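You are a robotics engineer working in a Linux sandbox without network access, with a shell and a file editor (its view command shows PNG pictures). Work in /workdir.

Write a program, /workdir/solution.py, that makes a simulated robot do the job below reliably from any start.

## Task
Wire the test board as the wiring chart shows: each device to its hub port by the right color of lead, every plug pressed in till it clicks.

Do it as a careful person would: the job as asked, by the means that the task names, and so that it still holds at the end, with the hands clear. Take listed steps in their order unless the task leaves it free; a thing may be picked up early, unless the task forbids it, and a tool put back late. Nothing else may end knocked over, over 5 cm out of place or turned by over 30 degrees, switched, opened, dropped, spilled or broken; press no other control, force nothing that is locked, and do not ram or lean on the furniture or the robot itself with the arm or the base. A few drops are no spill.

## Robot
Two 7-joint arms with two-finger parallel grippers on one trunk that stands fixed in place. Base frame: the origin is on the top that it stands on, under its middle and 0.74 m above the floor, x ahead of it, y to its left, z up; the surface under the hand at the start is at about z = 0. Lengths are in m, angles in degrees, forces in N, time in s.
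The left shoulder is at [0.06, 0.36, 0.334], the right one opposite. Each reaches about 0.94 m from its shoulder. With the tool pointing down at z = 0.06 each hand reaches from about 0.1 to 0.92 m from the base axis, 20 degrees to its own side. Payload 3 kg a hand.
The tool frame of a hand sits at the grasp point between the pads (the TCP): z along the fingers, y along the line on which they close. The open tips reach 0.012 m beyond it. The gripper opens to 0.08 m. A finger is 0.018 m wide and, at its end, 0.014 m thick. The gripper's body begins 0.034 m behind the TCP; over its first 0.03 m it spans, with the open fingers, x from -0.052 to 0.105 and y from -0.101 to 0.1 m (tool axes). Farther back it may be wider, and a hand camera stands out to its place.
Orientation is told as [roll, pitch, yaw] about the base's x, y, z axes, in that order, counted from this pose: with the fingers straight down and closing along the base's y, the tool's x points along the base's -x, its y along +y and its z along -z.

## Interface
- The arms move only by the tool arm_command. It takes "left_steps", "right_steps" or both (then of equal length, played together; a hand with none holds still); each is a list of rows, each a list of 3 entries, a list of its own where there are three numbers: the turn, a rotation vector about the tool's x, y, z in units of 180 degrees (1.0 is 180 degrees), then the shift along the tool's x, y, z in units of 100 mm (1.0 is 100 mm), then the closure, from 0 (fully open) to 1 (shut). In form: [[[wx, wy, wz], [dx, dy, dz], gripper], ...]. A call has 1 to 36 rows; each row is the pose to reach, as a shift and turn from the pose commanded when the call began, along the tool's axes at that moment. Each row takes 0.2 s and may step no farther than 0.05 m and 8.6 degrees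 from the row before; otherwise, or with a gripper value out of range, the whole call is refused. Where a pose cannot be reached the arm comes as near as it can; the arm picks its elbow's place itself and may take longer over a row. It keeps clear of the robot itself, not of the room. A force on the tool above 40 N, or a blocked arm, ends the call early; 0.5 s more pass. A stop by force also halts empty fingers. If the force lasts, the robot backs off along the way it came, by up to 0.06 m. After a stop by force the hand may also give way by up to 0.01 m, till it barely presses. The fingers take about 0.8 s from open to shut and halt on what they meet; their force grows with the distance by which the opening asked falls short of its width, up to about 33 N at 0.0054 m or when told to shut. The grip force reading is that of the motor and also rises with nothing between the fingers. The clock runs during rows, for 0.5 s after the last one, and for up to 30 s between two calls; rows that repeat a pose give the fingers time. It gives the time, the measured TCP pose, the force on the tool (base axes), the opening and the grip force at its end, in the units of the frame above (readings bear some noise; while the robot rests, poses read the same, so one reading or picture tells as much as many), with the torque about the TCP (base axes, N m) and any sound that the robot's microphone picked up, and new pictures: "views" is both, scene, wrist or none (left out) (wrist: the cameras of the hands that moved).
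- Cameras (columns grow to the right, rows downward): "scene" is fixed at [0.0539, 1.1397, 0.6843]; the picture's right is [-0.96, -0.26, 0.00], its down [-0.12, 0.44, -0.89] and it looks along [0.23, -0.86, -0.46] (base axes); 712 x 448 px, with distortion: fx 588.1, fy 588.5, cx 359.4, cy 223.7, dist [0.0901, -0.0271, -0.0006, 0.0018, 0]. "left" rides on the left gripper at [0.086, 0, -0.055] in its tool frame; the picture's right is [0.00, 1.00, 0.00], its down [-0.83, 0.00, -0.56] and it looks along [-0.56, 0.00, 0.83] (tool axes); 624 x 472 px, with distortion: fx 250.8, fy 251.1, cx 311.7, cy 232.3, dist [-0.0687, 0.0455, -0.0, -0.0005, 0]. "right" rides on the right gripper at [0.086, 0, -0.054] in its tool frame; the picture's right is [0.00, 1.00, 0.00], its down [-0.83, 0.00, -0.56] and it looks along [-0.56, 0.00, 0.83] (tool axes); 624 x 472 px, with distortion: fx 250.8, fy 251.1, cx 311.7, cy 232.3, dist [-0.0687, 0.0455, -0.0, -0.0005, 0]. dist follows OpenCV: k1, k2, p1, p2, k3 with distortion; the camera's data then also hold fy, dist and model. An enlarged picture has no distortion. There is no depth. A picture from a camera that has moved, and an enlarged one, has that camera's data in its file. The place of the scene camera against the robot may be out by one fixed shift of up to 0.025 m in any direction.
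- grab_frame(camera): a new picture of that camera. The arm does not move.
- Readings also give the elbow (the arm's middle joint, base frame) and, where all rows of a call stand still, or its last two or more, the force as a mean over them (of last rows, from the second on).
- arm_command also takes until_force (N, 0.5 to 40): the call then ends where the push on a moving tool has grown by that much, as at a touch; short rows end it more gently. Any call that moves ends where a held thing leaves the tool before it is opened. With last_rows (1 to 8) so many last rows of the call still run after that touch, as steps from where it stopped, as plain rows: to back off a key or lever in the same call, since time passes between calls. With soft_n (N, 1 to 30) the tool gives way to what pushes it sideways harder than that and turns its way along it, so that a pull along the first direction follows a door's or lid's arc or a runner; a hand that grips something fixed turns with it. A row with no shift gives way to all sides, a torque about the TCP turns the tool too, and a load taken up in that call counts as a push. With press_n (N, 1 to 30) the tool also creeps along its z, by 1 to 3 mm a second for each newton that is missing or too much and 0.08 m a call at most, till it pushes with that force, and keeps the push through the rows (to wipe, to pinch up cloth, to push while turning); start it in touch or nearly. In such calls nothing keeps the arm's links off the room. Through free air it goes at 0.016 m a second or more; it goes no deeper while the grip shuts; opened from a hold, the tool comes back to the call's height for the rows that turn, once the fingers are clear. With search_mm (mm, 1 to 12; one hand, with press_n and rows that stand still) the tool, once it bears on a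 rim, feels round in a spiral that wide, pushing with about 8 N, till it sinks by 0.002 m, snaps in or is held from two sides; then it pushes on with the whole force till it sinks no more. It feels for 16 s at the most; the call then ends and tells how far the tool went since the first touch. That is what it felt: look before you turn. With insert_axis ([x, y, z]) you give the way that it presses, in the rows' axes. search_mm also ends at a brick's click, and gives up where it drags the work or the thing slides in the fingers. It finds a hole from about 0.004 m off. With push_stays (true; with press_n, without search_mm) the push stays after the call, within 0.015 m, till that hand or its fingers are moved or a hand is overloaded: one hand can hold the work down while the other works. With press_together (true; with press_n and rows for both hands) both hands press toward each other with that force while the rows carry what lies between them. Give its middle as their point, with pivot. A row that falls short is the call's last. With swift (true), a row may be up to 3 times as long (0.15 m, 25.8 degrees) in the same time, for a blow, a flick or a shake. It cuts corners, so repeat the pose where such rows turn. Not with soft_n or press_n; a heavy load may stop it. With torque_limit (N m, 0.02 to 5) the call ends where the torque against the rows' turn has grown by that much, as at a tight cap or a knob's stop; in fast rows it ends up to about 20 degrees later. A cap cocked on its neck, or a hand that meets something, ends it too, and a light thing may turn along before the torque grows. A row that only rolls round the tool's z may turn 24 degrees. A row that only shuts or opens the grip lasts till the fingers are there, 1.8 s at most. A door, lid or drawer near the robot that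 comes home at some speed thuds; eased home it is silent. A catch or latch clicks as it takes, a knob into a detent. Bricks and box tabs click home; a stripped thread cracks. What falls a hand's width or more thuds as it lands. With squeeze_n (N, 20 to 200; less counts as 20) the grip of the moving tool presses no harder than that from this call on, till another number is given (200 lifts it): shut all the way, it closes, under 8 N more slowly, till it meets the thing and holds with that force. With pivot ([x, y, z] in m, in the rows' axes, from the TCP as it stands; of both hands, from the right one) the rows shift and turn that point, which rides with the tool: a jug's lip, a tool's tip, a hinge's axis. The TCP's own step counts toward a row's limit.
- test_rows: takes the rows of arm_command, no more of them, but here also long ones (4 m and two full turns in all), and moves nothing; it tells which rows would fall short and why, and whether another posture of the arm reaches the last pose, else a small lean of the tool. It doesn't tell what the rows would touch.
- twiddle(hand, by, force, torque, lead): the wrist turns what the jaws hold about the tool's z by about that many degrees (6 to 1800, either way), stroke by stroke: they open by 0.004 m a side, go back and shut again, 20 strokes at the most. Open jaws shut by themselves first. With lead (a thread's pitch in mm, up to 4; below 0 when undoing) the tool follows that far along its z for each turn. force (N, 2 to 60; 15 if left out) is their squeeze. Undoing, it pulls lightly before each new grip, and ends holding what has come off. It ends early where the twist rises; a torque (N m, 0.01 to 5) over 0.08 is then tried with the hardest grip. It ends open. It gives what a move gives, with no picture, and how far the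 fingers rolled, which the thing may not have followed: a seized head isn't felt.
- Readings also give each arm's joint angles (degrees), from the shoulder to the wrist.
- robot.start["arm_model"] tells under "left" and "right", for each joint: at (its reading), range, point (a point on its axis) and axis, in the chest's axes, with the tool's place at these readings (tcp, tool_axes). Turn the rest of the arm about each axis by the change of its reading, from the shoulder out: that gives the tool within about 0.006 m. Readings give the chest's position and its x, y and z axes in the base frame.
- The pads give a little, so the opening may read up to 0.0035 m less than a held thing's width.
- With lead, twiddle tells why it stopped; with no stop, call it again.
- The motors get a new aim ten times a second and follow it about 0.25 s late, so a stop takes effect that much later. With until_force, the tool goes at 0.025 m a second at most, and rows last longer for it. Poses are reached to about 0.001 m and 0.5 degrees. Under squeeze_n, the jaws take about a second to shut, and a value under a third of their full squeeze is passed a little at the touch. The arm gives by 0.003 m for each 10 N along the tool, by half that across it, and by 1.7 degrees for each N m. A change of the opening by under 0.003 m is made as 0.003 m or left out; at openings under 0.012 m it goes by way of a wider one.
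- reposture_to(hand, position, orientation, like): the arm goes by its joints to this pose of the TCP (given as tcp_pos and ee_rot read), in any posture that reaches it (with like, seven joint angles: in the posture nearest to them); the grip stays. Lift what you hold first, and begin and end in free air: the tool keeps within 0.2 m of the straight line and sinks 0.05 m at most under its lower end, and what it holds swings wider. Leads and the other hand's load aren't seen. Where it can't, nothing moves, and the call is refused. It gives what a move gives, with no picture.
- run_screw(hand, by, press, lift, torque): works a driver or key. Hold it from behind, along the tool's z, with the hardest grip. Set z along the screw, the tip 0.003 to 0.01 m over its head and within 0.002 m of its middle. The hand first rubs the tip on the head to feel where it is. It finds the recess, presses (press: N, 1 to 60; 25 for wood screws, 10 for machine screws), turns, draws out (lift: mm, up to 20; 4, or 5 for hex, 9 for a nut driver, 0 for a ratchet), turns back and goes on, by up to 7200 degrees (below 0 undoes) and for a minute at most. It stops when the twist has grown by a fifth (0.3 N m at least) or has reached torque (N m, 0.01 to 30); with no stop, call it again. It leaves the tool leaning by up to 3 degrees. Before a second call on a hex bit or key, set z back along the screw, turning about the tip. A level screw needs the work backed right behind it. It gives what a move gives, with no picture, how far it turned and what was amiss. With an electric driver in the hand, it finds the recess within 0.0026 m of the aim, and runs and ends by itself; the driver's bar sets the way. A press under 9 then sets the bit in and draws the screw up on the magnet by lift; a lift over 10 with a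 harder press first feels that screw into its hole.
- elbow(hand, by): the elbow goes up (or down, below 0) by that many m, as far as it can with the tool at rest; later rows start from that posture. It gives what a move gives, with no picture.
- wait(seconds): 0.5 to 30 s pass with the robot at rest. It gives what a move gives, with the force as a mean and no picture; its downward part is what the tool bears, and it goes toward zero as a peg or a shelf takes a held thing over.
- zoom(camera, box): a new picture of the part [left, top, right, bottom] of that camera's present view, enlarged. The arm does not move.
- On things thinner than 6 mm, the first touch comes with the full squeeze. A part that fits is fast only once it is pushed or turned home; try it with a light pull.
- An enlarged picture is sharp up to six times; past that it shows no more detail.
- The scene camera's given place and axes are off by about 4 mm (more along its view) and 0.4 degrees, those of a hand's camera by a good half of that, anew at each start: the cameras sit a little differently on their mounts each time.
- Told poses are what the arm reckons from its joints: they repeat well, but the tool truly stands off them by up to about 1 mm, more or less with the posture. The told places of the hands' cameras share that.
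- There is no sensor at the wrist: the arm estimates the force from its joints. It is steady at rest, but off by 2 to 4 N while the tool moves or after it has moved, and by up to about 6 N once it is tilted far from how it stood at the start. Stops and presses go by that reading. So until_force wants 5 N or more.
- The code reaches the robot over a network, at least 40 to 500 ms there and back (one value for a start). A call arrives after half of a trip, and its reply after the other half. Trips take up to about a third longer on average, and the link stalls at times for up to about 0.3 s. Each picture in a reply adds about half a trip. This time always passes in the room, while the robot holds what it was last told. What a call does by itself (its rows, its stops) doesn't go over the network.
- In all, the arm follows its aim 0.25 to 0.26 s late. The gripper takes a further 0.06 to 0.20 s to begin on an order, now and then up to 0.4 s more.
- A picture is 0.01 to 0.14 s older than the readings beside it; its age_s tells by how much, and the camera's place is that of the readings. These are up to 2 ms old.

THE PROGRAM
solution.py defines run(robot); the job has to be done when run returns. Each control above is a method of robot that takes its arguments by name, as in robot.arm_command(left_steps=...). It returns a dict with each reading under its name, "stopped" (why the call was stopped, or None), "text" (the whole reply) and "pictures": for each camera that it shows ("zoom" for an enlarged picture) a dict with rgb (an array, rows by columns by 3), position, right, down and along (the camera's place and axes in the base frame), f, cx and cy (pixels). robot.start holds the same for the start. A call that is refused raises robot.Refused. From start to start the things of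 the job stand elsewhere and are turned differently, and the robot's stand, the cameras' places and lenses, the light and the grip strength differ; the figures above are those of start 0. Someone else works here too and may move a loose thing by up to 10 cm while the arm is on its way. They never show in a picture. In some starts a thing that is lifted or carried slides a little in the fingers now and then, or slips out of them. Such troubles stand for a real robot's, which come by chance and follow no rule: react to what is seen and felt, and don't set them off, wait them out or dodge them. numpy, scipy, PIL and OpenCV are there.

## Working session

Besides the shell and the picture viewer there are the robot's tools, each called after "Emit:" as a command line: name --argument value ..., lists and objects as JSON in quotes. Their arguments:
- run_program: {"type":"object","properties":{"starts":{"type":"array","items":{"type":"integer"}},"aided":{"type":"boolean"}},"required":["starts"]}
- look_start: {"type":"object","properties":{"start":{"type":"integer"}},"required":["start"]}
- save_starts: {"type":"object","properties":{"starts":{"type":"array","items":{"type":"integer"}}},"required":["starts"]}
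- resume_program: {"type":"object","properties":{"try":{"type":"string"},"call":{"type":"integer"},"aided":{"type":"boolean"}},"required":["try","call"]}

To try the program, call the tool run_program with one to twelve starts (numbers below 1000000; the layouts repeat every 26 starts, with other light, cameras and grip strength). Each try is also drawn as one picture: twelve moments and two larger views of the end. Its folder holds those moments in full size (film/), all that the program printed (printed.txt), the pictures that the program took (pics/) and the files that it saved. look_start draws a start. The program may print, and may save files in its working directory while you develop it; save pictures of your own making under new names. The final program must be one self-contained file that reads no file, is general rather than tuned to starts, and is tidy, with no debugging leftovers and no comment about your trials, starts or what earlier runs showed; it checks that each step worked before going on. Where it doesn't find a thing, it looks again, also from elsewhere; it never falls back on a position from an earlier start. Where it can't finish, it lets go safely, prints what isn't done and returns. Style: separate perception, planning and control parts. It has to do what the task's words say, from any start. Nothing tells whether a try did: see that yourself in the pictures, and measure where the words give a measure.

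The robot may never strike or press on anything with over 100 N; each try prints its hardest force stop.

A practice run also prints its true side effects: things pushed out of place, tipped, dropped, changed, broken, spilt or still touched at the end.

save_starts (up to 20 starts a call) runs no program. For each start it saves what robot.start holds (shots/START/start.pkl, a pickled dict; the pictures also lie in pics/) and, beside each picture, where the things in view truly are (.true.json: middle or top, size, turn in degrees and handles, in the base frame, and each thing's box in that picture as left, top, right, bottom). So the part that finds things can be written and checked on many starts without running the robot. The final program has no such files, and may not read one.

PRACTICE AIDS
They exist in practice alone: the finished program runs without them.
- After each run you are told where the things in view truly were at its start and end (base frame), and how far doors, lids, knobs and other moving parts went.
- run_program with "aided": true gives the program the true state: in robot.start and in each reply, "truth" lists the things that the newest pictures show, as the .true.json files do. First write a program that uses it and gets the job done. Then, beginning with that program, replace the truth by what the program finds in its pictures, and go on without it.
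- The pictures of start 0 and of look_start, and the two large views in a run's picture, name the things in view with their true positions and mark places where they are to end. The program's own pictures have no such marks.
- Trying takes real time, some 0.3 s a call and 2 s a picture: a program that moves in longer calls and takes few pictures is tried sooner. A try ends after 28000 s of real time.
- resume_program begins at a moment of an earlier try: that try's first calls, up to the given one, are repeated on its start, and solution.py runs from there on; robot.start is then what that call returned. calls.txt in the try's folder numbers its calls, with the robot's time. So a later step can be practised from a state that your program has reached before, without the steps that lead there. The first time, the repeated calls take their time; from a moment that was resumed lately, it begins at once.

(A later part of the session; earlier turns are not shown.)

```bash
cd /workdir && ls && wc -l src/*.py && cat src/a_head.py src/b_things.py
```

```text
dev
pics
runs
shots
solution.py
src
start0
view
   103 src/a_head.py
   108 src/b_things.py
   500 src/c_perception.py
   199 src/d_planning.py
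   415 src/e_planner.py
   640 src/f_control.py
  1965 total
"""Wire the test board as its wiring chart shows.

The plugs lie flat and the sockets face up.  So one hand picks a plug up by its nut, and the
other takes it over from behind and stands it upright.  The first hand then catches the lead's
other plug, which hangs below, and minds it while the upright one is pressed in till it clicks.
That second plug is handed over and pressed in the same way.

Lengths are in m, angles in degrees, all in the base frame unless said otherwise.
"""
from contextlib import suppress
from copy import copy
from dataclasses import dataclass, replace
from itertools import product

import cv2
import numpy as np
from scipy.optimize import least_squares, linear_sum_assignment
from scipy.spatial.transform import Rotation

HANDS = ("left", "right")
OTHER = {"left": "right", "right": "left"}
SIDEWAYS, UP = np.array([1.0, 0.0, 0.0]), np.array([0.0, 0.0, 1.0])
TOOL_DOWN = np.diag([-1.0, 1.0, -1.0])


class Trouble(Exception):
    """A step did not work out."""


def unit(v):
    v = np.asarray(v, float)
    return v / np.maximum(np.linalg.norm(v, axis=-1, keepdims=True), 1e-12)


def flat(v):
    return np.asarray(v, float) * [1, 1, 0]


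def heading(degrees):
    return np.array([np.cos(np.radians(degrees)), np.sin(np.radians(degrees)), 0.0])


def angle_between(a, b):
    return np.degrees(np.arccos(np.clip(np.sum(unit(a) * unit(b), axis=-1), -1, 1)))


def turn(axis, degrees):
    return Rotation.from_rotvec(unit(axis) * np.radians(degrees)).as_matrix()


def roll_pitch_yaw(rotation):
    """Turns about x, y and z that make up a rotation; sound also at a pitch of 90 degrees."""
    yaw = np.degrees(np.arctan2(rotation[1, 0], rotation[0, 0]))
    rest = turn(UP, -yaw) @ rotation
    roll, pitch = np.degrees([np.arctan2(-rest[1, 2], rest[1, 1]), np.arctan2(-rest[2, 0], rest[0, 0])])
    return [float(roll), float(pitch), float(yaw)]


def pose_of(rotation, position):
    pose = np.eye(4)
    pose[:3, :3], pose[:3, 3] = rotation, position
    return pose


def axes_from(z, x):
    """The rotation with this z axis whose x axis is as near to x as it can be."""
    z = unit(z)
    x = unit(np.asarray(x, float) - np.dot(x, z) * z)
    return np.column_stack([x, np.cross(z, x), z])


def place(pose, points):
    return np.asarray(points, float) @ pose[:3, :3].T + pose[:3, 3]


def unplace(pose, points):
    return (np.asarray(points, float) - pose[:3, 3]) @ pose[:3, :3]


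def shifted(pose, shift):
    return pose_of(pose[:3, :3], pose[:3, 3] + shift)


def backed_off(pose, distance):
    return shifted(pose, -distance * pose[:3, 2])


def pose_step(a, b):
    """Rotation vector (rad) and shift that lead from pose a to pose b, in a's axes."""
    return Rotation.from_matrix(a[:3, :3].T @ b[:3, :3]).as_rotvec(), unplace(a, b[:3, 3])


def box_grid(low, high, spacing):
    """Points that fill a box, its faces included."""
    ticks = [np.linspace(a, b, int(np.ceil((b - a) / spacing - 1e-6)) + 1) for a, b in zip(low, high)]
    return np.stack(np.meshgrid(*ticks, indexing="ij"), -1).reshape(-1, 3)


def balls(centres, radius):
    centres = np.reshape(centres, (-1, 3))
    return np.column_stack([centres, np.broadcast_to(radius, len(centres))])


# ======================================================================================
# The things of the job
# ======================================================================================

LEAD_HUES = {"red": 2, "yellow": 49, "green": 136, "blue": 221, "purple": 268}
HUB_HUE, SENSOR_HUE = 30, 180
CABLE_RADIUS = 0.002
CABLE_LENGTH = 0.29

# A plug from its tip backward: (from, to, radius there, radius here, coloured).
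PLUG_PARTS = (
    (0.0020, 0.0105, 0.0043, 0.0043, False),
    (0.0105, 0.0200, 0.0070, 0.0070, False),
    (0.0200, 0.0395, 0.0070, 0.0070, True),
    (0.0395, 0.0430, 0.0070, 0.0043, True),
    (0.0430, 0.0530, 0.0043, 0.0027, True),
    (0.0530, 0.0620, CABLE_RADIUS, CABLE_RADIUS, True),
)
PIN_LENGTH, BODY_MIDDLE, PLUG_LENGTH, PLUG_RADIUS = 0.0105, 0.031, 0.053, 0.0075


@dataclass
class Plug:
    tip: np.ndarray
    axis: np.ndarray  # from the cable toward the tip
    match: float = 0.0  # how well the pictures agree with this pose, 0 to 1

    def at(self, behind_tip):
        return self.tip - np.multiply.outer(behind_tip, self.axis)

    @property
    def middle(self):
        return self.at(BODY_MIDDLE)

    def placed(self, pose):
        return Plug(place(pose, self.tip), pose[:3, :3] @ self.axis, self.match)

    def seen_from(self, pose):
        return self.placed(np.linalg.inv(pose))

    def outline(self):
        corners = box_grid([-0.008, -0.008, -PLUG_LENGTH], [0.008, 0.008, 0.0], 1)
        return place(pose_of(axes_from(self.axis, np.roll(self.axis, 1) * [1, -1, 1] + 0.1), self.tip), corners)

    def balls(self):
        return balls(self.at(np.array([0.005, 0.016, 0.026, 0.036, 0.048])), [0.005, 0.008, 0.008, 0.008, 0.005])


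class Board:
    """Its frame lies on the hub's face amid the ports: x toward the devices, y toward port 1."""

    FACE_HEIGHT = 0.034
    HUB_SIZE = (0.046, 0.206)
    PORTS = np.array([[0.0, 0.032 * (2.5 - i), 0.0] for i in range(6)])
    SOCKETS = np.array([[0.072, 0.08 * (2 - i), 0.0] for i in range(5)])
    RING_RADII = (0.0095, 0.0065)
    PLATE = ((-0.041, -0.206, -0.034), (0.15, 0.206, -0.028))
    HUB = ((-0.032, -0.103, -0.028), (0.015, 0.103, 0.0))
    DEVICES = tuple(((0.041, y - 0.028, -0.028), (0.142, y + 0.028, 0.0)) for y in SOCKETS[:, 1])
    BLOCKS = (PLATE, HUB) + DEVICES
    KNOBS = tuple(((0.118 - r, y - r, 0.0), (0.118 + r, y + r, h)) for y, r, h in
                  zip(SOCKETS[:, 1], (0.019, 0.018, 0.011, 0.014, 0.018), (0.022, 0.038, 0.022, 0.030, 0.014)))

    def __init__(self, origin, yaw):
        self.yaw = yaw
        self.pose = pose_of(turn(UP, yaw), origin)
        self.holes = place(self.pose, np.vstack([self.PORTS, self.SOCKETS]))
        self.middle = place(self.pose, [0.04, 0.0, 0.0])

    def device_hole(self, device):
        return len(self.PORTS) + device

    def holes_of(self, wire):
        return [wire.port, self.device_hole(wire.device)]

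    def outlines(self, boxes):
        return [place(self.pose, list(product(*zip(low, high)))) for low, high in boxes]


class Chart:
    """Its frame lies on the table under its middle: x away from the reader, y to the left."""

    HALF_WIDTH, HALF_DEPTH, HEIGHT, LEAN = 0.21, 0.098, 0.265, 0.58
    BAR = ((-0.1425, 0.084), (0.1425, 0.122))
    PORT_DOTS = tuple((0.046 * (2.5 - i), 0.1127) for i in range(6))
    DEVICE_DOTS = tuple((0.0757 * (2 - i), 0.1973) for i in range(5))

    def __init__(self, x, y, yaw):
        self.pose = pose_of(turn(UP, yaw), [x, y, 0.0])

    def on_face(self, points):
        y, z = np.reshape(points, (-1, 2)).T
        return place(self.pose, np.column_stack([self.LEAN * z - 0.0985, y, z]))

    def outline(self):
        foot = place(self.pose, [[self.HALF_DEPTH, side * self.HALF_WIDTH, 0.0] for side in (-1, 1)])
        face = self.on_face(list(product((-self.HALF_WIDTH, self.HALF_WIDTH), (0.0, self.HEIGHT))))
        return np.vstack([face, foot])


@dataclass
class Wire:
    colour: str
    device: int
    port: int
    effort: int = 0  # grows with each step spent on it, and faster with failed ones
```

```bash
cd /workdir && cat src/f_control.py
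```

```text
# ======================================================================================
# Control
# ======================================================================================

SETBACKS = (Trouble, ValueError, IndexError, cv2.error)
MOST_EFFORT = 60  # a wire that has cost this much is given up
VIEWPOINTS = ((0.0, 0.0), (-0.05, 0.25), (0.0, -0.2), (0.12, 0.0))  # shifts of an overview, ahead and inward


class Rig:
    """The robot's calls, in terms of poses and finger openings."""

    def __init__(self, robot):
        self.robot = robot
        self.state = robot.start
        self.closure = {hand: 1 - WIDE / 0.08 for hand in HANDS}

    def pose(self, hand):
        rotation = Rotation.from_euler("xyz", self.state[f"{hand}_ee_rot"], degrees=True).as_matrix()
        return pose_of(rotation @ TOOL_DOWN, self.state[f"{hand}_tcp_pos"])

    def joints(self, hand):
        return np.array(self.state[f"{hand}_joint angles"], float)

    def gap(self, hand):
        return self.state[f"{hand}_finger_gap"]

    def holds(self, hand):
        return self.closure[hand] == 1 and self.gap(hand) > 0.002

    def heard_click(self):
        return any(sound in str(self.state["heard"]) for sound in ("snap", "click"))

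    def call(self, control, **arguments):
        try:
            self.state = {**self.state, "heard": "", **getattr(self.robot, control)(**arguments)}
        except self.robot.Refused as refusal:
            raise Trouble(f"the robot refused {control}: {refusal}") from None
        dev_call(self, control, arguments)  # DEV
        return self.state

    def rows(self, hand, steps, **options):
        """Play (rotation vector, shift) steps, counted from where the tool was last told to be."""
        rows = [[(spin / np.pi).tolist(), (shift * 10).tolist(), float(self.closure[hand])] for spin, shift in steps]
        return self.call("arm_command", **{f"{hand}_steps": rows}, **options)

    def line(self, hand, pose, stride=0.025, **options):
        """Take the tool straight to a pose and let it settle there."""
        spin, shift = pose_step(self.pose(hand), pose)
        count = int(np.clip(np.ceil(max(np.linalg.norm(shift) / stride, np.degrees(np.linalg.norm(spin)) / 6)), 1, 35))
        shares = np.append(np.arange(1, count + 1) / count, 1)
        return self.rows(hand, [(spin * share, shift * share) for share in shares], **options)

    def push(self, hand, shifts):
        """Move the tool's aim through shifts in the base frame; against resistance this builds up force."""
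        return self.rows(hand, [(np.zeros(3), shift) for shift in np.vstack([shifts, shifts[-1]]) @ self.pose(hand)[:3, :3]])

    def stay(self, hand, count=2, **options):
        return self.rows(hand, [(np.zeros(3), np.zeros(3))] * count, **options)

    def set_fingers(self, hand, opening):
        closure = 1 - opening / 0.08
        if closure != self.closure[hand]:
            self.closure[hand] = closure
            self.stay(hand, 3)

    def glide(self, hand, poses):
        """Take the tool through poses that lie close together."""
        for first in range(0, len(poses), 20):
            part = list(poses[first:first + 20])
            if self.rows(hand, [pose_step(self.pose(hand), pose) for pose in part + part[-1:]])["stopped"]:
                break

    def reposture(self, hand, pose, joints):
        """Go to a posture by the joints.  Tells whether the robot took the order."""
        angles = roll_pitch_yaw(pose[:3, :3] @ TOOL_DOWN)
        try:
            self.call("reposture_to", hand=hand, position=pose[:3, 3].tolist(), orientation=angles, like=joints.tolist())
        except Trouble:
            dev_note("refused", joints.round())  # DEV
            return False
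        return True

    def wait(self, seconds):
        self.call("wait", seconds=seconds)

    def snapshot(self, hand):
        return self.call("grab_frame", camera=hand)["pictures"][hand]


class Job:
    """Surveys the bench, then connects one plug after the other."""

    def __init__(self, robot):
        self.rig = Rig(robot)
        self.bench = Bench()
        self.planner = Planner(robot.start, self.bench)
        self.gains, self.mounts = {}, {hand: np.eye(4) for hand in HANDS}
        self.boards = {}  # the board's pose as each arm reckons it
        self.wires = []
        self.wire = None  # the one in hand
        self.held = {}  # hand -> plug in its axes, in the order in which they were gripped
        self.failures = 0  # steps in a row that did not work out

    # ---- what is known ---------------------------------------------------------------

    def open_holes(self, wire):
        return [hole for hole in self.bench.board.holes_of(wire) if hole not in self.bench.seated]

    def wires_to_do(self):
        return [wire for wire in self.wires if self.open_holes(wire) and wire.effort < MOST_EFFORT]

    def wires_at_issue(self):
        return self.wires_to_do() if self.wire is None else [self.wire]

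    def seated_hole(self, wire):
        return next((hole for hole in self.bench.board.holes_of(wire) if hole in self.bench.seated), None)

    def load(self, hand):
        if hand not in self.held:
            return None
        other, hole = OTHER[hand], self.seated_hole(self.wire)
        if other in self.held:
            return Load(self.held[hand], anchor=place(self.rig.pose(other), self.held[other].at(PLUG_LENGTH)))
        return Load(self.held[hand], hole is None, None if hole is None else self.bench.cable_exit(hole))

    def check_grips(self):
        for hand in list(self.held):
            if not self.rig.holds(hand):
                del self.held[hand]
                raise Trouble(f"the {self.wire.colour} plug slipped out of the {hand} hand")

    # ---- moving ----------------------------------------------------------------------

    def is_at(self, hand, joints):
        spin, shift = pose_step(self.rig.pose(hand), self.planner.arms[hand].tool(joints))
        return np.abs(joints - self.rig.joints(hand)).max() < 8 and np.linalg.norm(shift) < 0.003 and np.linalg.norm(spin) < 0.02

    def follow(self, hand, postures):
        arm = self.planner.arms[hand]
        for joints in postures:
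            pose = arm.tool(joints)
            if not self.rig.reposture(hand, pose, joints):
                self.rig.glide(hand, arm.sweep(self.rig.joints(hand), joints))
            stopped = self.rig.state["stopped"]
            self.check_grips()
            if stopped or np.linalg.norm(self.rig.pose(hand)[:3, 3] - pose[:3, 3]) > 0.01:
                raise Trouble(f"the {hand} arm did not get through: {stopped}")

    def travel(self, hand, joints, load=None):
        if not self.is_at(hand, joints):
            self.follow(hand, self.planner.route(hand, self.rig.joints(hand), joints, self.rig.joints(OTHER[hand]),
                                                 load or self.load(hand), self.load(OTHER[hand])))

    def park(self, hand):
        self.travel(hand, PARKED)

    def move_straight(self, hand, pose, tolerance=0.003, **options):
        for _ in range(2):
            stopped = self.rig.line(hand, pose, **options)["stopped"]
            self.check_grips()
            spin, shift = pose_step(self.rig.pose(hand), pose)
            if max(np.linalg.norm(shift), 0.08 * np.linalg.norm(spin)) < tolerance:
                return
            if stopped:
                break
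        raise Trouble(f"the {hand} hand fell short of its aim: {stopped}")

    def go_and_look(self, hand, poses, costs=0.0):
        """Go to the best of the poses that can be reached, and take a picture."""
        now, other = self.rig.joints(hand), self.rig.joints(OTHER[hand])
        reaches = self.planner.reaches(hand, poses, costs, least=0.025, other=other)
        if not reaches:
            raise Trouble(f"the {hand} hand cannot get to where it should look from")
        self.travel(hand, min(reaches, key=lambda reach: reach.cost + np.abs(reach.joints - now).max() / 100).joints)
        return self.look(hand)

    # ---- looking ---------------------------------------------------------------------

    def look(self, hand, pause=0.5):
        self.rig.wait(pause)
        data = self.rig.snapshot(hand)
        if hand not in self.gains:
            self.gains[hand] = white_balance(Picture(data))
        fingers = carried(self.rig.pose(hand)[None], finger_balls(self.rig.gap(hand)))[0]
        other = self.planner.shape(OTHER[hand], self.rig.joints(OTHER[hand]))[0]
        blockers = np.vstack([fingers, other] + [arm.foot for arm in self.planner.arms.values()])
        dev_picture(self, hand, blockers, data)  # DEV
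        return Picture(data, self.gains[hand], self.mounts[hand], blockers)

    def overview(self, hand, ahead, inward):
        """A picture of one half of the bench."""
        side = 1 if hand == "left" else -1
        self.park(OTHER[hand])
        return self.go_and_look(hand, pose_of(turn([0, 1, 0], 15) @ TOOL_DOWN, [0.38 + ahead, side * (0.27 - inward), 0.42]))

    def survey(self):
        """Find the board and the chart, read the chart and calibrate the hands' cameras."""
        for hand in HANDS:
            pose = self.rig.pose(hand)
            self.move_straight(hand, shifted(pose, [-0.03, 0.0, max(0.42 - pose[2, 3], 0.0)]), 0.02)
        for hand in HANDS:
            board = self.locate_board(hand)
            if not self.wires:
                self.locate_chart(hand)
            self.calibrate_camera(hand, board)
        self.find_leads()

    def locate_board(self, hand):
        for ahead, inward in ((-0.03, 0.27), (0.0, 0.1), (0.05, 0.37), (0.1, 0.2)):
            board = find_board(self.overview(hand, ahead, inward))
            if board is not None:
                self.bench.board = self.bench.board or board
                return board
        raise Trouble("the test board is not to be seen")

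    def locate_chart(self, hand):
        y = self.bench.board.middle[1]
        for position, pitch in (((0.36, y, 0.4), -15), ((0.38, y - 0.12, 0.45), -10), ((0.38, y + 0.12, 0.45), -10),
                                ((0.33, y, 0.5), -20)):
            picture = self.go_and_look(hand, pose_of(turn([0, 1, 0], pitch) @ TOOL_DOWN, position))
            chart = find_chart(picture)
            wires = chart and read_chart(picture, chart)
            if wires:
                self.bench.chart, self.wires = chart, wires
                return
        raise Trouble("the wiring chart cannot be read")

    def calibrate_camera(self, hand, board):
        side, sightings = 1 if hand == "left" else -1, []
        for yaw, height in ((0, 0.17), (-100, 0.15), (-190, 0.17), (30, 0.2), (-60, 0.13)):
            poses = [pose_of(turn(UP, side * yaw) @ TOOL_DOWN, flat(board.middle) + [ahead, 0, height]) for ahead in (0, 0.03)]
            picture = self.go_and_look(hand, poses, [0, 1])
            rings = find_rings(picture, board if sightings else find_board(picture) or board)
            if len(rings) < 6:
                continue
            sightings.append((picture, rings))
            board, self.mounts[hand], misses = calibrate(sightings, board)
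            dev_note("calibrate", hand, board.pose[:3, 3], board.yaw, len(rings), np.median(misses), misses.max(), self.mounts[hand][:3, 3])  # DEV
            if len(sightings) >= 3 and np.median(misses) < 1.5:
                self.boards[hand] = self.bench.board = board
                return
        raise Trouble(f"the {hand} camera does not make out the sockets")

    def missing(self, colour):
        """How many plugs of a lead are neither seated nor known to lie somewhere."""
        return 2 - list(self.bench.seated.values()).count(colour) - len(self.bench.loose[colour])

    def find_leads(self, colours=tuple(LEAD_HUES)):
        """Look over the bench till all loose plugs of these leads are found."""
        for colour in colours:
            self.bench.loose[colour] = []
        for ahead, inward in np.roll(VIEWPOINTS, -self.failures, axis=0):
            for hand in HANDS[::-1]:
                picture = self.overview(hand, ahead, inward)
                note_bins(self.bench, picture)
                note_leads(self.bench, picture, self.rig.pose(hand)[:3, 3], 0.33)
            if not any(self.missing(colour) for colour in colours):
                return

    def inspect(self):
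        """Look whether each plug still stands in its hole; one that does not counts as loose again."""
        unseen = list(self.bench.seated)
        for (ahead, inward), hand in product(VIEWPOINTS[1::-1], HANDS):
            if unseen:
                picture = self.overview(hand, ahead, inward)
                unseen = [hole for hole in unseen if not shows_seated(picture, self.bench, hole)]
        for hole in unseen:
            print(f"Setback: a {self.bench.seated.pop(hole)} plug is no longer in its hole")

    # ---- handling a plug -------------------------------------------------------------

    def approach(self, grasp, plug, any_way):
        """Go over a plug and look again, till the grasp that was planned suits what is seen."""
        hand, colour = grasp.hand, self.wire.colour
        self.park(OTHER[hand])
        for _ in range(4):
            self.rig.set_fingers(hand, grasp.opening)
            self.travel(hand, grasp.ready)
            far = self.look(hand)
            note_leads(self.bench, far, plug.middle, 0.16)
            plug = min(self.bench.loose[colour], key=lambda seen: np.linalg.norm(seen.middle - plug.middle), default=None)
            options = [] if plug is None else self.planner.grasps(hand, plug, any_way)
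            if not options:
                raise Trouble(f"the {colour} plug is not where the {hand} hand can pick it up")
            here = self.rig.joints(hand)
            grasp = min(options, key=lambda option: option.cost + np.abs(option.ready - here).max() / 20)
            if np.abs(grasp.ready - here).max() > 15 or not far.shows(plug.middle, 100):
                continue
            self.rig.set_fingers(hand, grasp.opening)
            self.move_straight(hand, backed_off(grasp.pose, 0.045))
            near = self.look(hand)
            views = [(picture, picture.lead_tint(colour)) for picture in (far, near)]
            seen = fit_plug(views, plug, UP, (0.003, 0.01, 0.01, 5, 20))
            dev_plug(self, "near", colour, seen)  # DEV
            if seen.match > 0.55 + 8 * np.linalg.norm(seen.middle - plug.middle):
                self.bench.loose[colour] = [seen if known is plug else known for known in self.bench.loose[colour]]
                options = self.planner.grasps(hand, seen, any_way)
                options = [option for option in options if np.abs(option.joints - grasp.joints).max() < 20]
                if options:
                    return options[0], seen
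            self.move_straight(hand, backed_off(grasp.pose, PICK_STANDOFF))
        raise Trouble(f"the {colour} plug could not be made out well enough")

    def grip(self, hand, plug, behind_tip):
< truncated lines 308-342 >
...rip(hand, plug, BODY_MIDDLE if any_way else NUT_GRIP)
        self.move_straight(hand, backed_off(grasp.pose, 0.012), 0.02)
        if self.rig.gap(hand) > 2 * PLUG_RADIUS + 0.0015:
            self.let_go(hand, grasp.opening, PICK_STANDOFF)
            raise Trouble(f"the {hand} hand took hold of more than the {colour} plug")
        self.move_straight(hand, backed_off(grasp.pose, 0.07), 0.02)
        self.measure_held(hand)

    def lift(self, hand):
        """Raise a lead that has no end in a socket till it hangs free."""
        load, pose = self.load(hand), self.rig.pose(hand)
        if load.hanging and load.hanging_nut(pose)[2] < 0.07:
            lifts = self.planner.lifts(hand, self.rig.joints(hand), load)
            if not lifts:
                raise Trouble(f"there is no room to lift the {self.wire.colour} lead")
            self.travel(hand, lifts[0].joints, Load(load.plug))

    def hand_over(self, giver):
        """Pass a plug to the other hand: from a grip on its nut to one from behind, or the other way round."""
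        taker, by_nut = OTHER[giver], is_held_by_nut(self.held[giver])
        self.rig.set_fingers(taker, WIDE)
        self.park(taker)
        self.lift(giver)
        if by_nut:
            pairs = self.planner.handovers(giver, self.rig.joints(giver), self.load(giver))
        else:
            pairs = self.planner.hand_backs(giver, self.rig.joints(taker), self.load(giver))
        if not pairs:
            raise Trouble(f"the hands cannot meet with the {self.wire.colour} plug")
        giving, taking = pairs[0]
        self.travel(giver, giving.joints)
        self.travel(taker, taking.ready)
        self.measure_held(giver, self.look(taker))
        is_ready, pose_to_take = (is_held_by_nut, taking_pose) if by_nut else (has_free_nut, nut_pose)
        plug = self.held[giver].placed(self.rig.pose(giver))
        pose = pose_to_take(plug, self.rig.pose(giver))
        if not is_ready(self.held[giver]) or angle_between(pose[:3, 2], taking.pose[:3, 2]) > 15:
            raise Trouble(f"the {self.wire.colour} plug has slid in the {giver} hand")
        self.move_straight(taker, backed_off(pose, 0.045))
        self.move_straight(taker, pose, stride=0.01, until_force=10)
        self.grip(taker, plug, BODY_GRIP if by_nut else NUT_GRIP)
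        self.let_go(giver, WIDE, 0.08)
        self.measure_held(taker, self.look(giver))

    def watch_hanging(self, hand, pose):
        """The pose for taking a hanging plug, from looks at it till it has all but ceased to swing."""
        nuts = []
        for pause in (0.5, 0.9, 0.6, 1.2, 0.75, 1.05, 0.5, 0.9, 0.6, 1.2):
            plug = find_hanging_plug(self.look(hand, pause), self.wire.colour, pose[:3, 3], pose[:3, 2])
            self.check_grips()
            if plug is not None:
                dev_plug(self, "hanging", self.wire.colour, plug, pose)  # DEV
                nuts = nuts[-2:] + [plug.at(NUT_GRIP)]
            if len(nuts) == 3 and np.ptp(nuts @ pose[:3, :3], axis=0) @ [0, 0.4, 1] < 0.011:
                break
        if not nuts:
            raise Trouble(f"the hanging {self.wire.colour} plug is not to be seen")
        return pose_of(pose[:3, :3], np.mean(nuts, axis=0))

    def catch(self, escort):
        """Hold the lead out, and take its hanging plug by the nut with the other hand."""
        hand, holder, pose = escort.catching.hand, escort.end.hand, escort.catching.pose
        self.rig.set_fingers(hand, OPEN)
        self.park(hand)
        self.lift(holder)
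        self.travel(holder, escort.path[0])
        self.travel(hand, escort.catching.ready)
        for calming in (12, 6, 10):
            self.rig.wait(calming)
            pose = self.watch_hanging(hand, pose)
            self.move_straight(hand, pose, stride=0.015)
            self.rig.set_fingers(hand, 0.0)
            if abs(self.rig.gap(hand) - 2 * PLUG_RADIUS) < 0.002:
                self.held[hand] = BY_NUT
                return
            self.rig.set_fingers(hand, OPEN)
            self.move_straight(hand, pose @ WATCHING)
        raise Trouble(f"the {hand} hand cannot catch the hanging {self.wire.colour} plug")

    def swap(self, escort):
        """Leave a hanging lead to the other hand, which takes it by the nut of its lower plug."""
        hand, away = escort.end.hand, unit(flat(escort.end.pose[:3, 3] - escort.catching.pose[:3, 3]))
        self.catch(escort)
        self.follow(hand, [*escort.path[1:], escort.end.joints])
        self.held.pop(hand)
        self.rig.set_fingers(hand, OPEN)
        self.move_straight(hand, shifted(self.rig.pose(hand), 0.05 * (UP + away)))

    def lay_down(self, hand):
        self.park(OTHER[hand])
        self.lift(hand)
        load = self.load(hand)
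        layings = self.planner.layings(hand, load)
        if not layings:
            raise Trouble(f"there is no room to lay the {self.wire.colour} plug down")
        self.travel(hand, layings[0].ready, Load(load.plug, anchor=load.anchor))
        self.move_straight(hand, layings[0].pose, 0.02, stride=0.01, until_force=9)
        self.let_go(hand, WIDE, PICK_STANDOFF)

    def aim(self, hand, hole, side):
        """Bring the pin right over the hole.  Returns the tool's pose for the seated plug, and a picture."""
        seat = Plug(self.boards[hand].holes[hole] - PIN_LENGTH * UP, -UP)
        for _ in range(3):
            before = self.held[hand]
            self.move_straight(hand, shifted(pose_for(before, seat, side), (PIN_LENGTH + 0.022) * UP))
            picture = self.measure_held(hand, trusted=True)
            if not is_held_upright(self.held[hand]):
                raise Trouble(f"the {self.wire.colour} plug has slid in the {hand} hand")
            if np.linalg.norm(self.held[hand].tip - before.tip) < 0.004:
                break
        return pose_for(self.held[hand], seat, side), picture

    def clear_hole(self, hand, hole, seat, cable):
        """Push a cable off a socket with the pin of the held plug."""
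        sweep = self.planner.sweep(hand, self.rig.joints(hand), hole, seat, self.held[hand], cable)
        dev_note("sweep", sweep)  # DEV
        if sweep is None:
            return
        start, end = (shifted(seat, shift + PIN_LENGTH * UP) for shift in sweep)
        self.move_straight(hand, shifted(start, 0.022 * UP))
        self.rig.line(hand, shifted(start, -0.003 * UP), stride=0.003, until_force=5)
        level = np.clip(self.rig.pose(hand)[2, 3] - start[2, 3], -0.0005, 0.001) + 0.0012
        dev_note("level", self.rig.pose(hand)[2, 3] - start[2, 3])  # DEV
        self.rig.line(hand, shifted(start, level * UP))
        self.rig.line(hand, shifted(end, level * UP), stride=0.003, until_force=10)
        self.move_straight(hand, shifted(seat, (PIN_LENGTH + 0.005) * UP))

    def press_in(self, hand, seat):
        """Feel for the hole and press the plug home.  Tells whether it clicked."""
        def offset():
            return self.rig.pose(hand)[:3, 3] - seat[:3, 3]

        self.move_straight(hand, shifted(seat, (PIN_LENGTH + 0.005) * UP))
        self.rig.line(hand, shifted(seat, -0.002 * UP), stride=0.003, until_force=6)
        dev_note("touch", offset()[2])  # DEV
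        if not self.rig.heard_click() and offset()[2] > 0.008:
            self.rig.stay(hand, 3, press_n=15, search_mm=5, insert_axis=(-seat[2, :3]).tolist())
            dev_note("searched", offset()[2], offset() @ seat[:3, :3])  # DEV
        if self.rig.heard_click() or offset()[2] > 0.008:
            return self.rig.heard_click()
        # A pin that found the hole from far off leans between the pads: going back sets it upright.
        side = unit(flat(seat[:3, 0]))
        back = (np.clip(offset() @ side, -0.001, 0.001) - offset() @ side) * side
        pressing = back - np.outer(np.linspace(0, offset()[2] + 0.006, 5), UP)
        rocking = np.outer([0.003, 0.003, -0.003, -0.003, 0.0], side) - 0.0015 * UP
        for shifts in (pressing, rocking, rocking):
            self.rig.push(hand, shifts)
            dev_note("pressed", offset()[2], self.rig.state[hand + "_force"], self.rig.state.get("heard"))  # DEV
            if self.rig.heard_click() or self.rig.state["stopped"]:
                break
        return self.rig.heard_click()

    def insert(self, insertion, hole):
        hand = insertion.hand
        for margin in (0.0, 0.005, 0.005):
            seat, picture = self.aim(hand, hole, insertion.pose[:3, 0])
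            cable = cable_at_hole(picture, self.bench, hole, self.wire.colour, self.held[hand].placed(self.rig.pose(hand)))
            dev_note("cable", len(cable), np.linalg.norm(cable, axis=1).min() if len(cable) else None)  # DEV
            if np.sum(np.linalg.norm(cable, axis=1) < PLUG_RADIUS + margin) > 5:
                self.clear_hole(hand, hole, seat, cable)
            if self.press_in(hand, seat):
                self.bench.seated[hole] = self.wire.colour
                self.let_go(hand, NARROW, 0.1)
                return
            self.move_straight(hand, shifted(self.rig.pose(hand), 0.025 * UP), 0.02)
        raise Trouble(f"the {self.wire.colour} plug does not click in")

    def plug_in(self, hand, hole, plan):
        """Put an upright plug into its hole, by an escort or by a plain insertion."""
        if isinstance(plan, Escort):
            self.catch(plan)
            self.follow(hand, plan.path[1:])
            self.insert(plan.end, hole)
        else:
            self.park(OTHER[hand])
            self.travel(hand, plan.ready)
            self.insert(plan, hole)

    # ---- the whole job ---------------------------------------------------------------

    def wiring(self, hand, wire, held=UPRIGHT):
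        return self.planner.wiring(hand, self.open_holes(wire), self.seated_hole(wire), held)

    def fetch(self):
        """Pick up the plug that is cheapest to go on with; a lead that is begun comes first."""
        self.wire, wires = None, self.wires_to_do()
        lost = [wire.colour for wire in wires if self.missing(wire.colour)]
        if lost:
            self.find_leads(lost)
        options = []
        for wire in wires:
            wiring = {hand: self.wiring(hand, wire)[0] for hand in HANDS}
            onward = {hand: min(wiring[OTHER[hand]], SWAP_COST + wiring[hand]) for hand in HANDS}
            extra = 2 * self.bench.holes_at_risk(wire, wires) - 20 * (self.seated_hole(wire) is not None)
            for hand, plug, any_way in product(HANDS, self.bench.loose[wire.colour], (False, True)):
                cost = extra + (SWAP_COST + onward[OTHER[hand]] if any_way else onward[hand])
                if cost < np.inf:
                    options += [(cost + grasp.cost, wire, grasp, plug, any_way) for grasp in self.planner.grasps(hand, plug, any_way)[:1]]
        dev_note("fetch", ['%.1f %s %s %s %d' % (s[0], s[1].colour, s[2].hand, s[3].middle[:2].round(3), s[4]) for s in sorted(options, key=lambda s: s[0])[:4]])  # DEV
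        if not options:
            raise Trouble("no plug can be picked up")
        _, self.wire, grasp, plug, any_way = min(options, key=lambda option: option[0])
        self.pick(grasp, plug, any_way)

    def advance(self):
        """Take the next step, going by what the hands hold."""
        dev_step(self)  # DEV
        if not self.held:
            return self.fetch()
        (hand, held), = self.held.items()
        if self.failures < 2 and is_held_upright(held):
            _, hole, plan = self.wiring(hand, self.wire, held)
            if plan is not None:
                return self.plug_in(hand, hole, plan)
        if self.failures < 2 and is_held_by_nut(held):
            cost = self.wiring(OTHER[hand], self.wire)[0]
            if cost < np.inf and cost <= SWAP_COST + self.wiring(hand, self.wire)[0]:
                return self.hand_over(hand)
        if self.failures < 3 and self.load(hand).hanging and (escort := self.planner.swap(hand, held)):
            return self.swap(escort)
        if self.failures < 4 and has_free_nut(held):
            return self.hand_over(hand)
        return self.lay_down(hand)

    def recover(self):
        """After a step that went wrong, get the hands clear, with one of them at most holding a plug."""
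        self.held = {hand: plug for hand, plug in self.held.items() if self.rig.holds(hand)}
        for hand in self.held:
            pose = self.rig.pose(hand)
            if pose[2, 3] < 0.1:
                self.rig.line(hand, shifted(pose, (0.13 - pose[2, 3]) * UP))
        if len(self.held) == 2:
            holder, catcher = self.held
            pose = self.rig.pose(holder)
            self.rig.line(holder, shifted(pose, max(self.rig.pose(catcher)[2, 3] + 0.22 - pose[2, 3], 0) * UP))
            del self.held[catcher]
        for hand in HANDS:
            if hand not in self.held:
                if self.rig.closure[hand] == 1:
                    self.rig.set_fingers(hand, NARROW if self.rig.pose(hand)[2, 3] < 0.1 else WIDE)
                pose = self.planner.retreat(hand, self.rig.joints(hand), self.rig.joints(OTHER[hand]))
                if pose is not None:
                    self.rig.line(hand, pose)

    def clear_hands(self):
        """Put down what is held, and take both hands out of the way as far as that goes."""
        for hand in list(self.held):
            with suppress(*SETBACKS):
                self.lay_down(hand)
        self.held, self.failures = {}, 0
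        with suppress(*SETBACKS):
            self.recover()
        for hand in sorted(HANDS, key=lambda hand: -self.rig.pose(hand)[2, 3]):
            with suppress(*SETBACKS):
                self.park(hand)

    def try_step(self):
        try:
            self.advance()
            self.failures = 0
        except SETBACKS as trouble:
            print("Setback:", trouble)
            dev_setback(trouble)  # DEV
            self.failures += 1
            with suppress(*SETBACKS):
                self.recover()
        for wire in self.wires_at_issue():
            wire.effort += 1 + self.failures
            if self.failures:
                self.bench.loose[wire.colour] = []
        if self.wire is not None and self.wire.effort >= MOST_EFFORT:
            self.clear_hands()

    def wire_up(self):
        while self.wires_to_do():
            self.try_step()
            if not self.wires_to_do():
                self.inspect()

    def report(self):
        if not self.wires:
            print("Not done: none of the leads is wired.")
        for wire in self.wires:
            verdict = "Not done" if self.open_holes(wire) else "Done"
            print(f"{verdict}: {wire.colour} lead from device {wire.device + 1} to port {wire.port + 1}.")


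def run(robot):
    job = Job(robot)
    try:
        dev_main(job)  # DEV
        job.survey()
        job.wire_up()
    except SETBACKS as trouble:
        print("Stopped:", trouble)
        dev_setback(trouble)  # DEV
    job.clear_hands()
    job.report()
    dev_end(job)  # DEV
```

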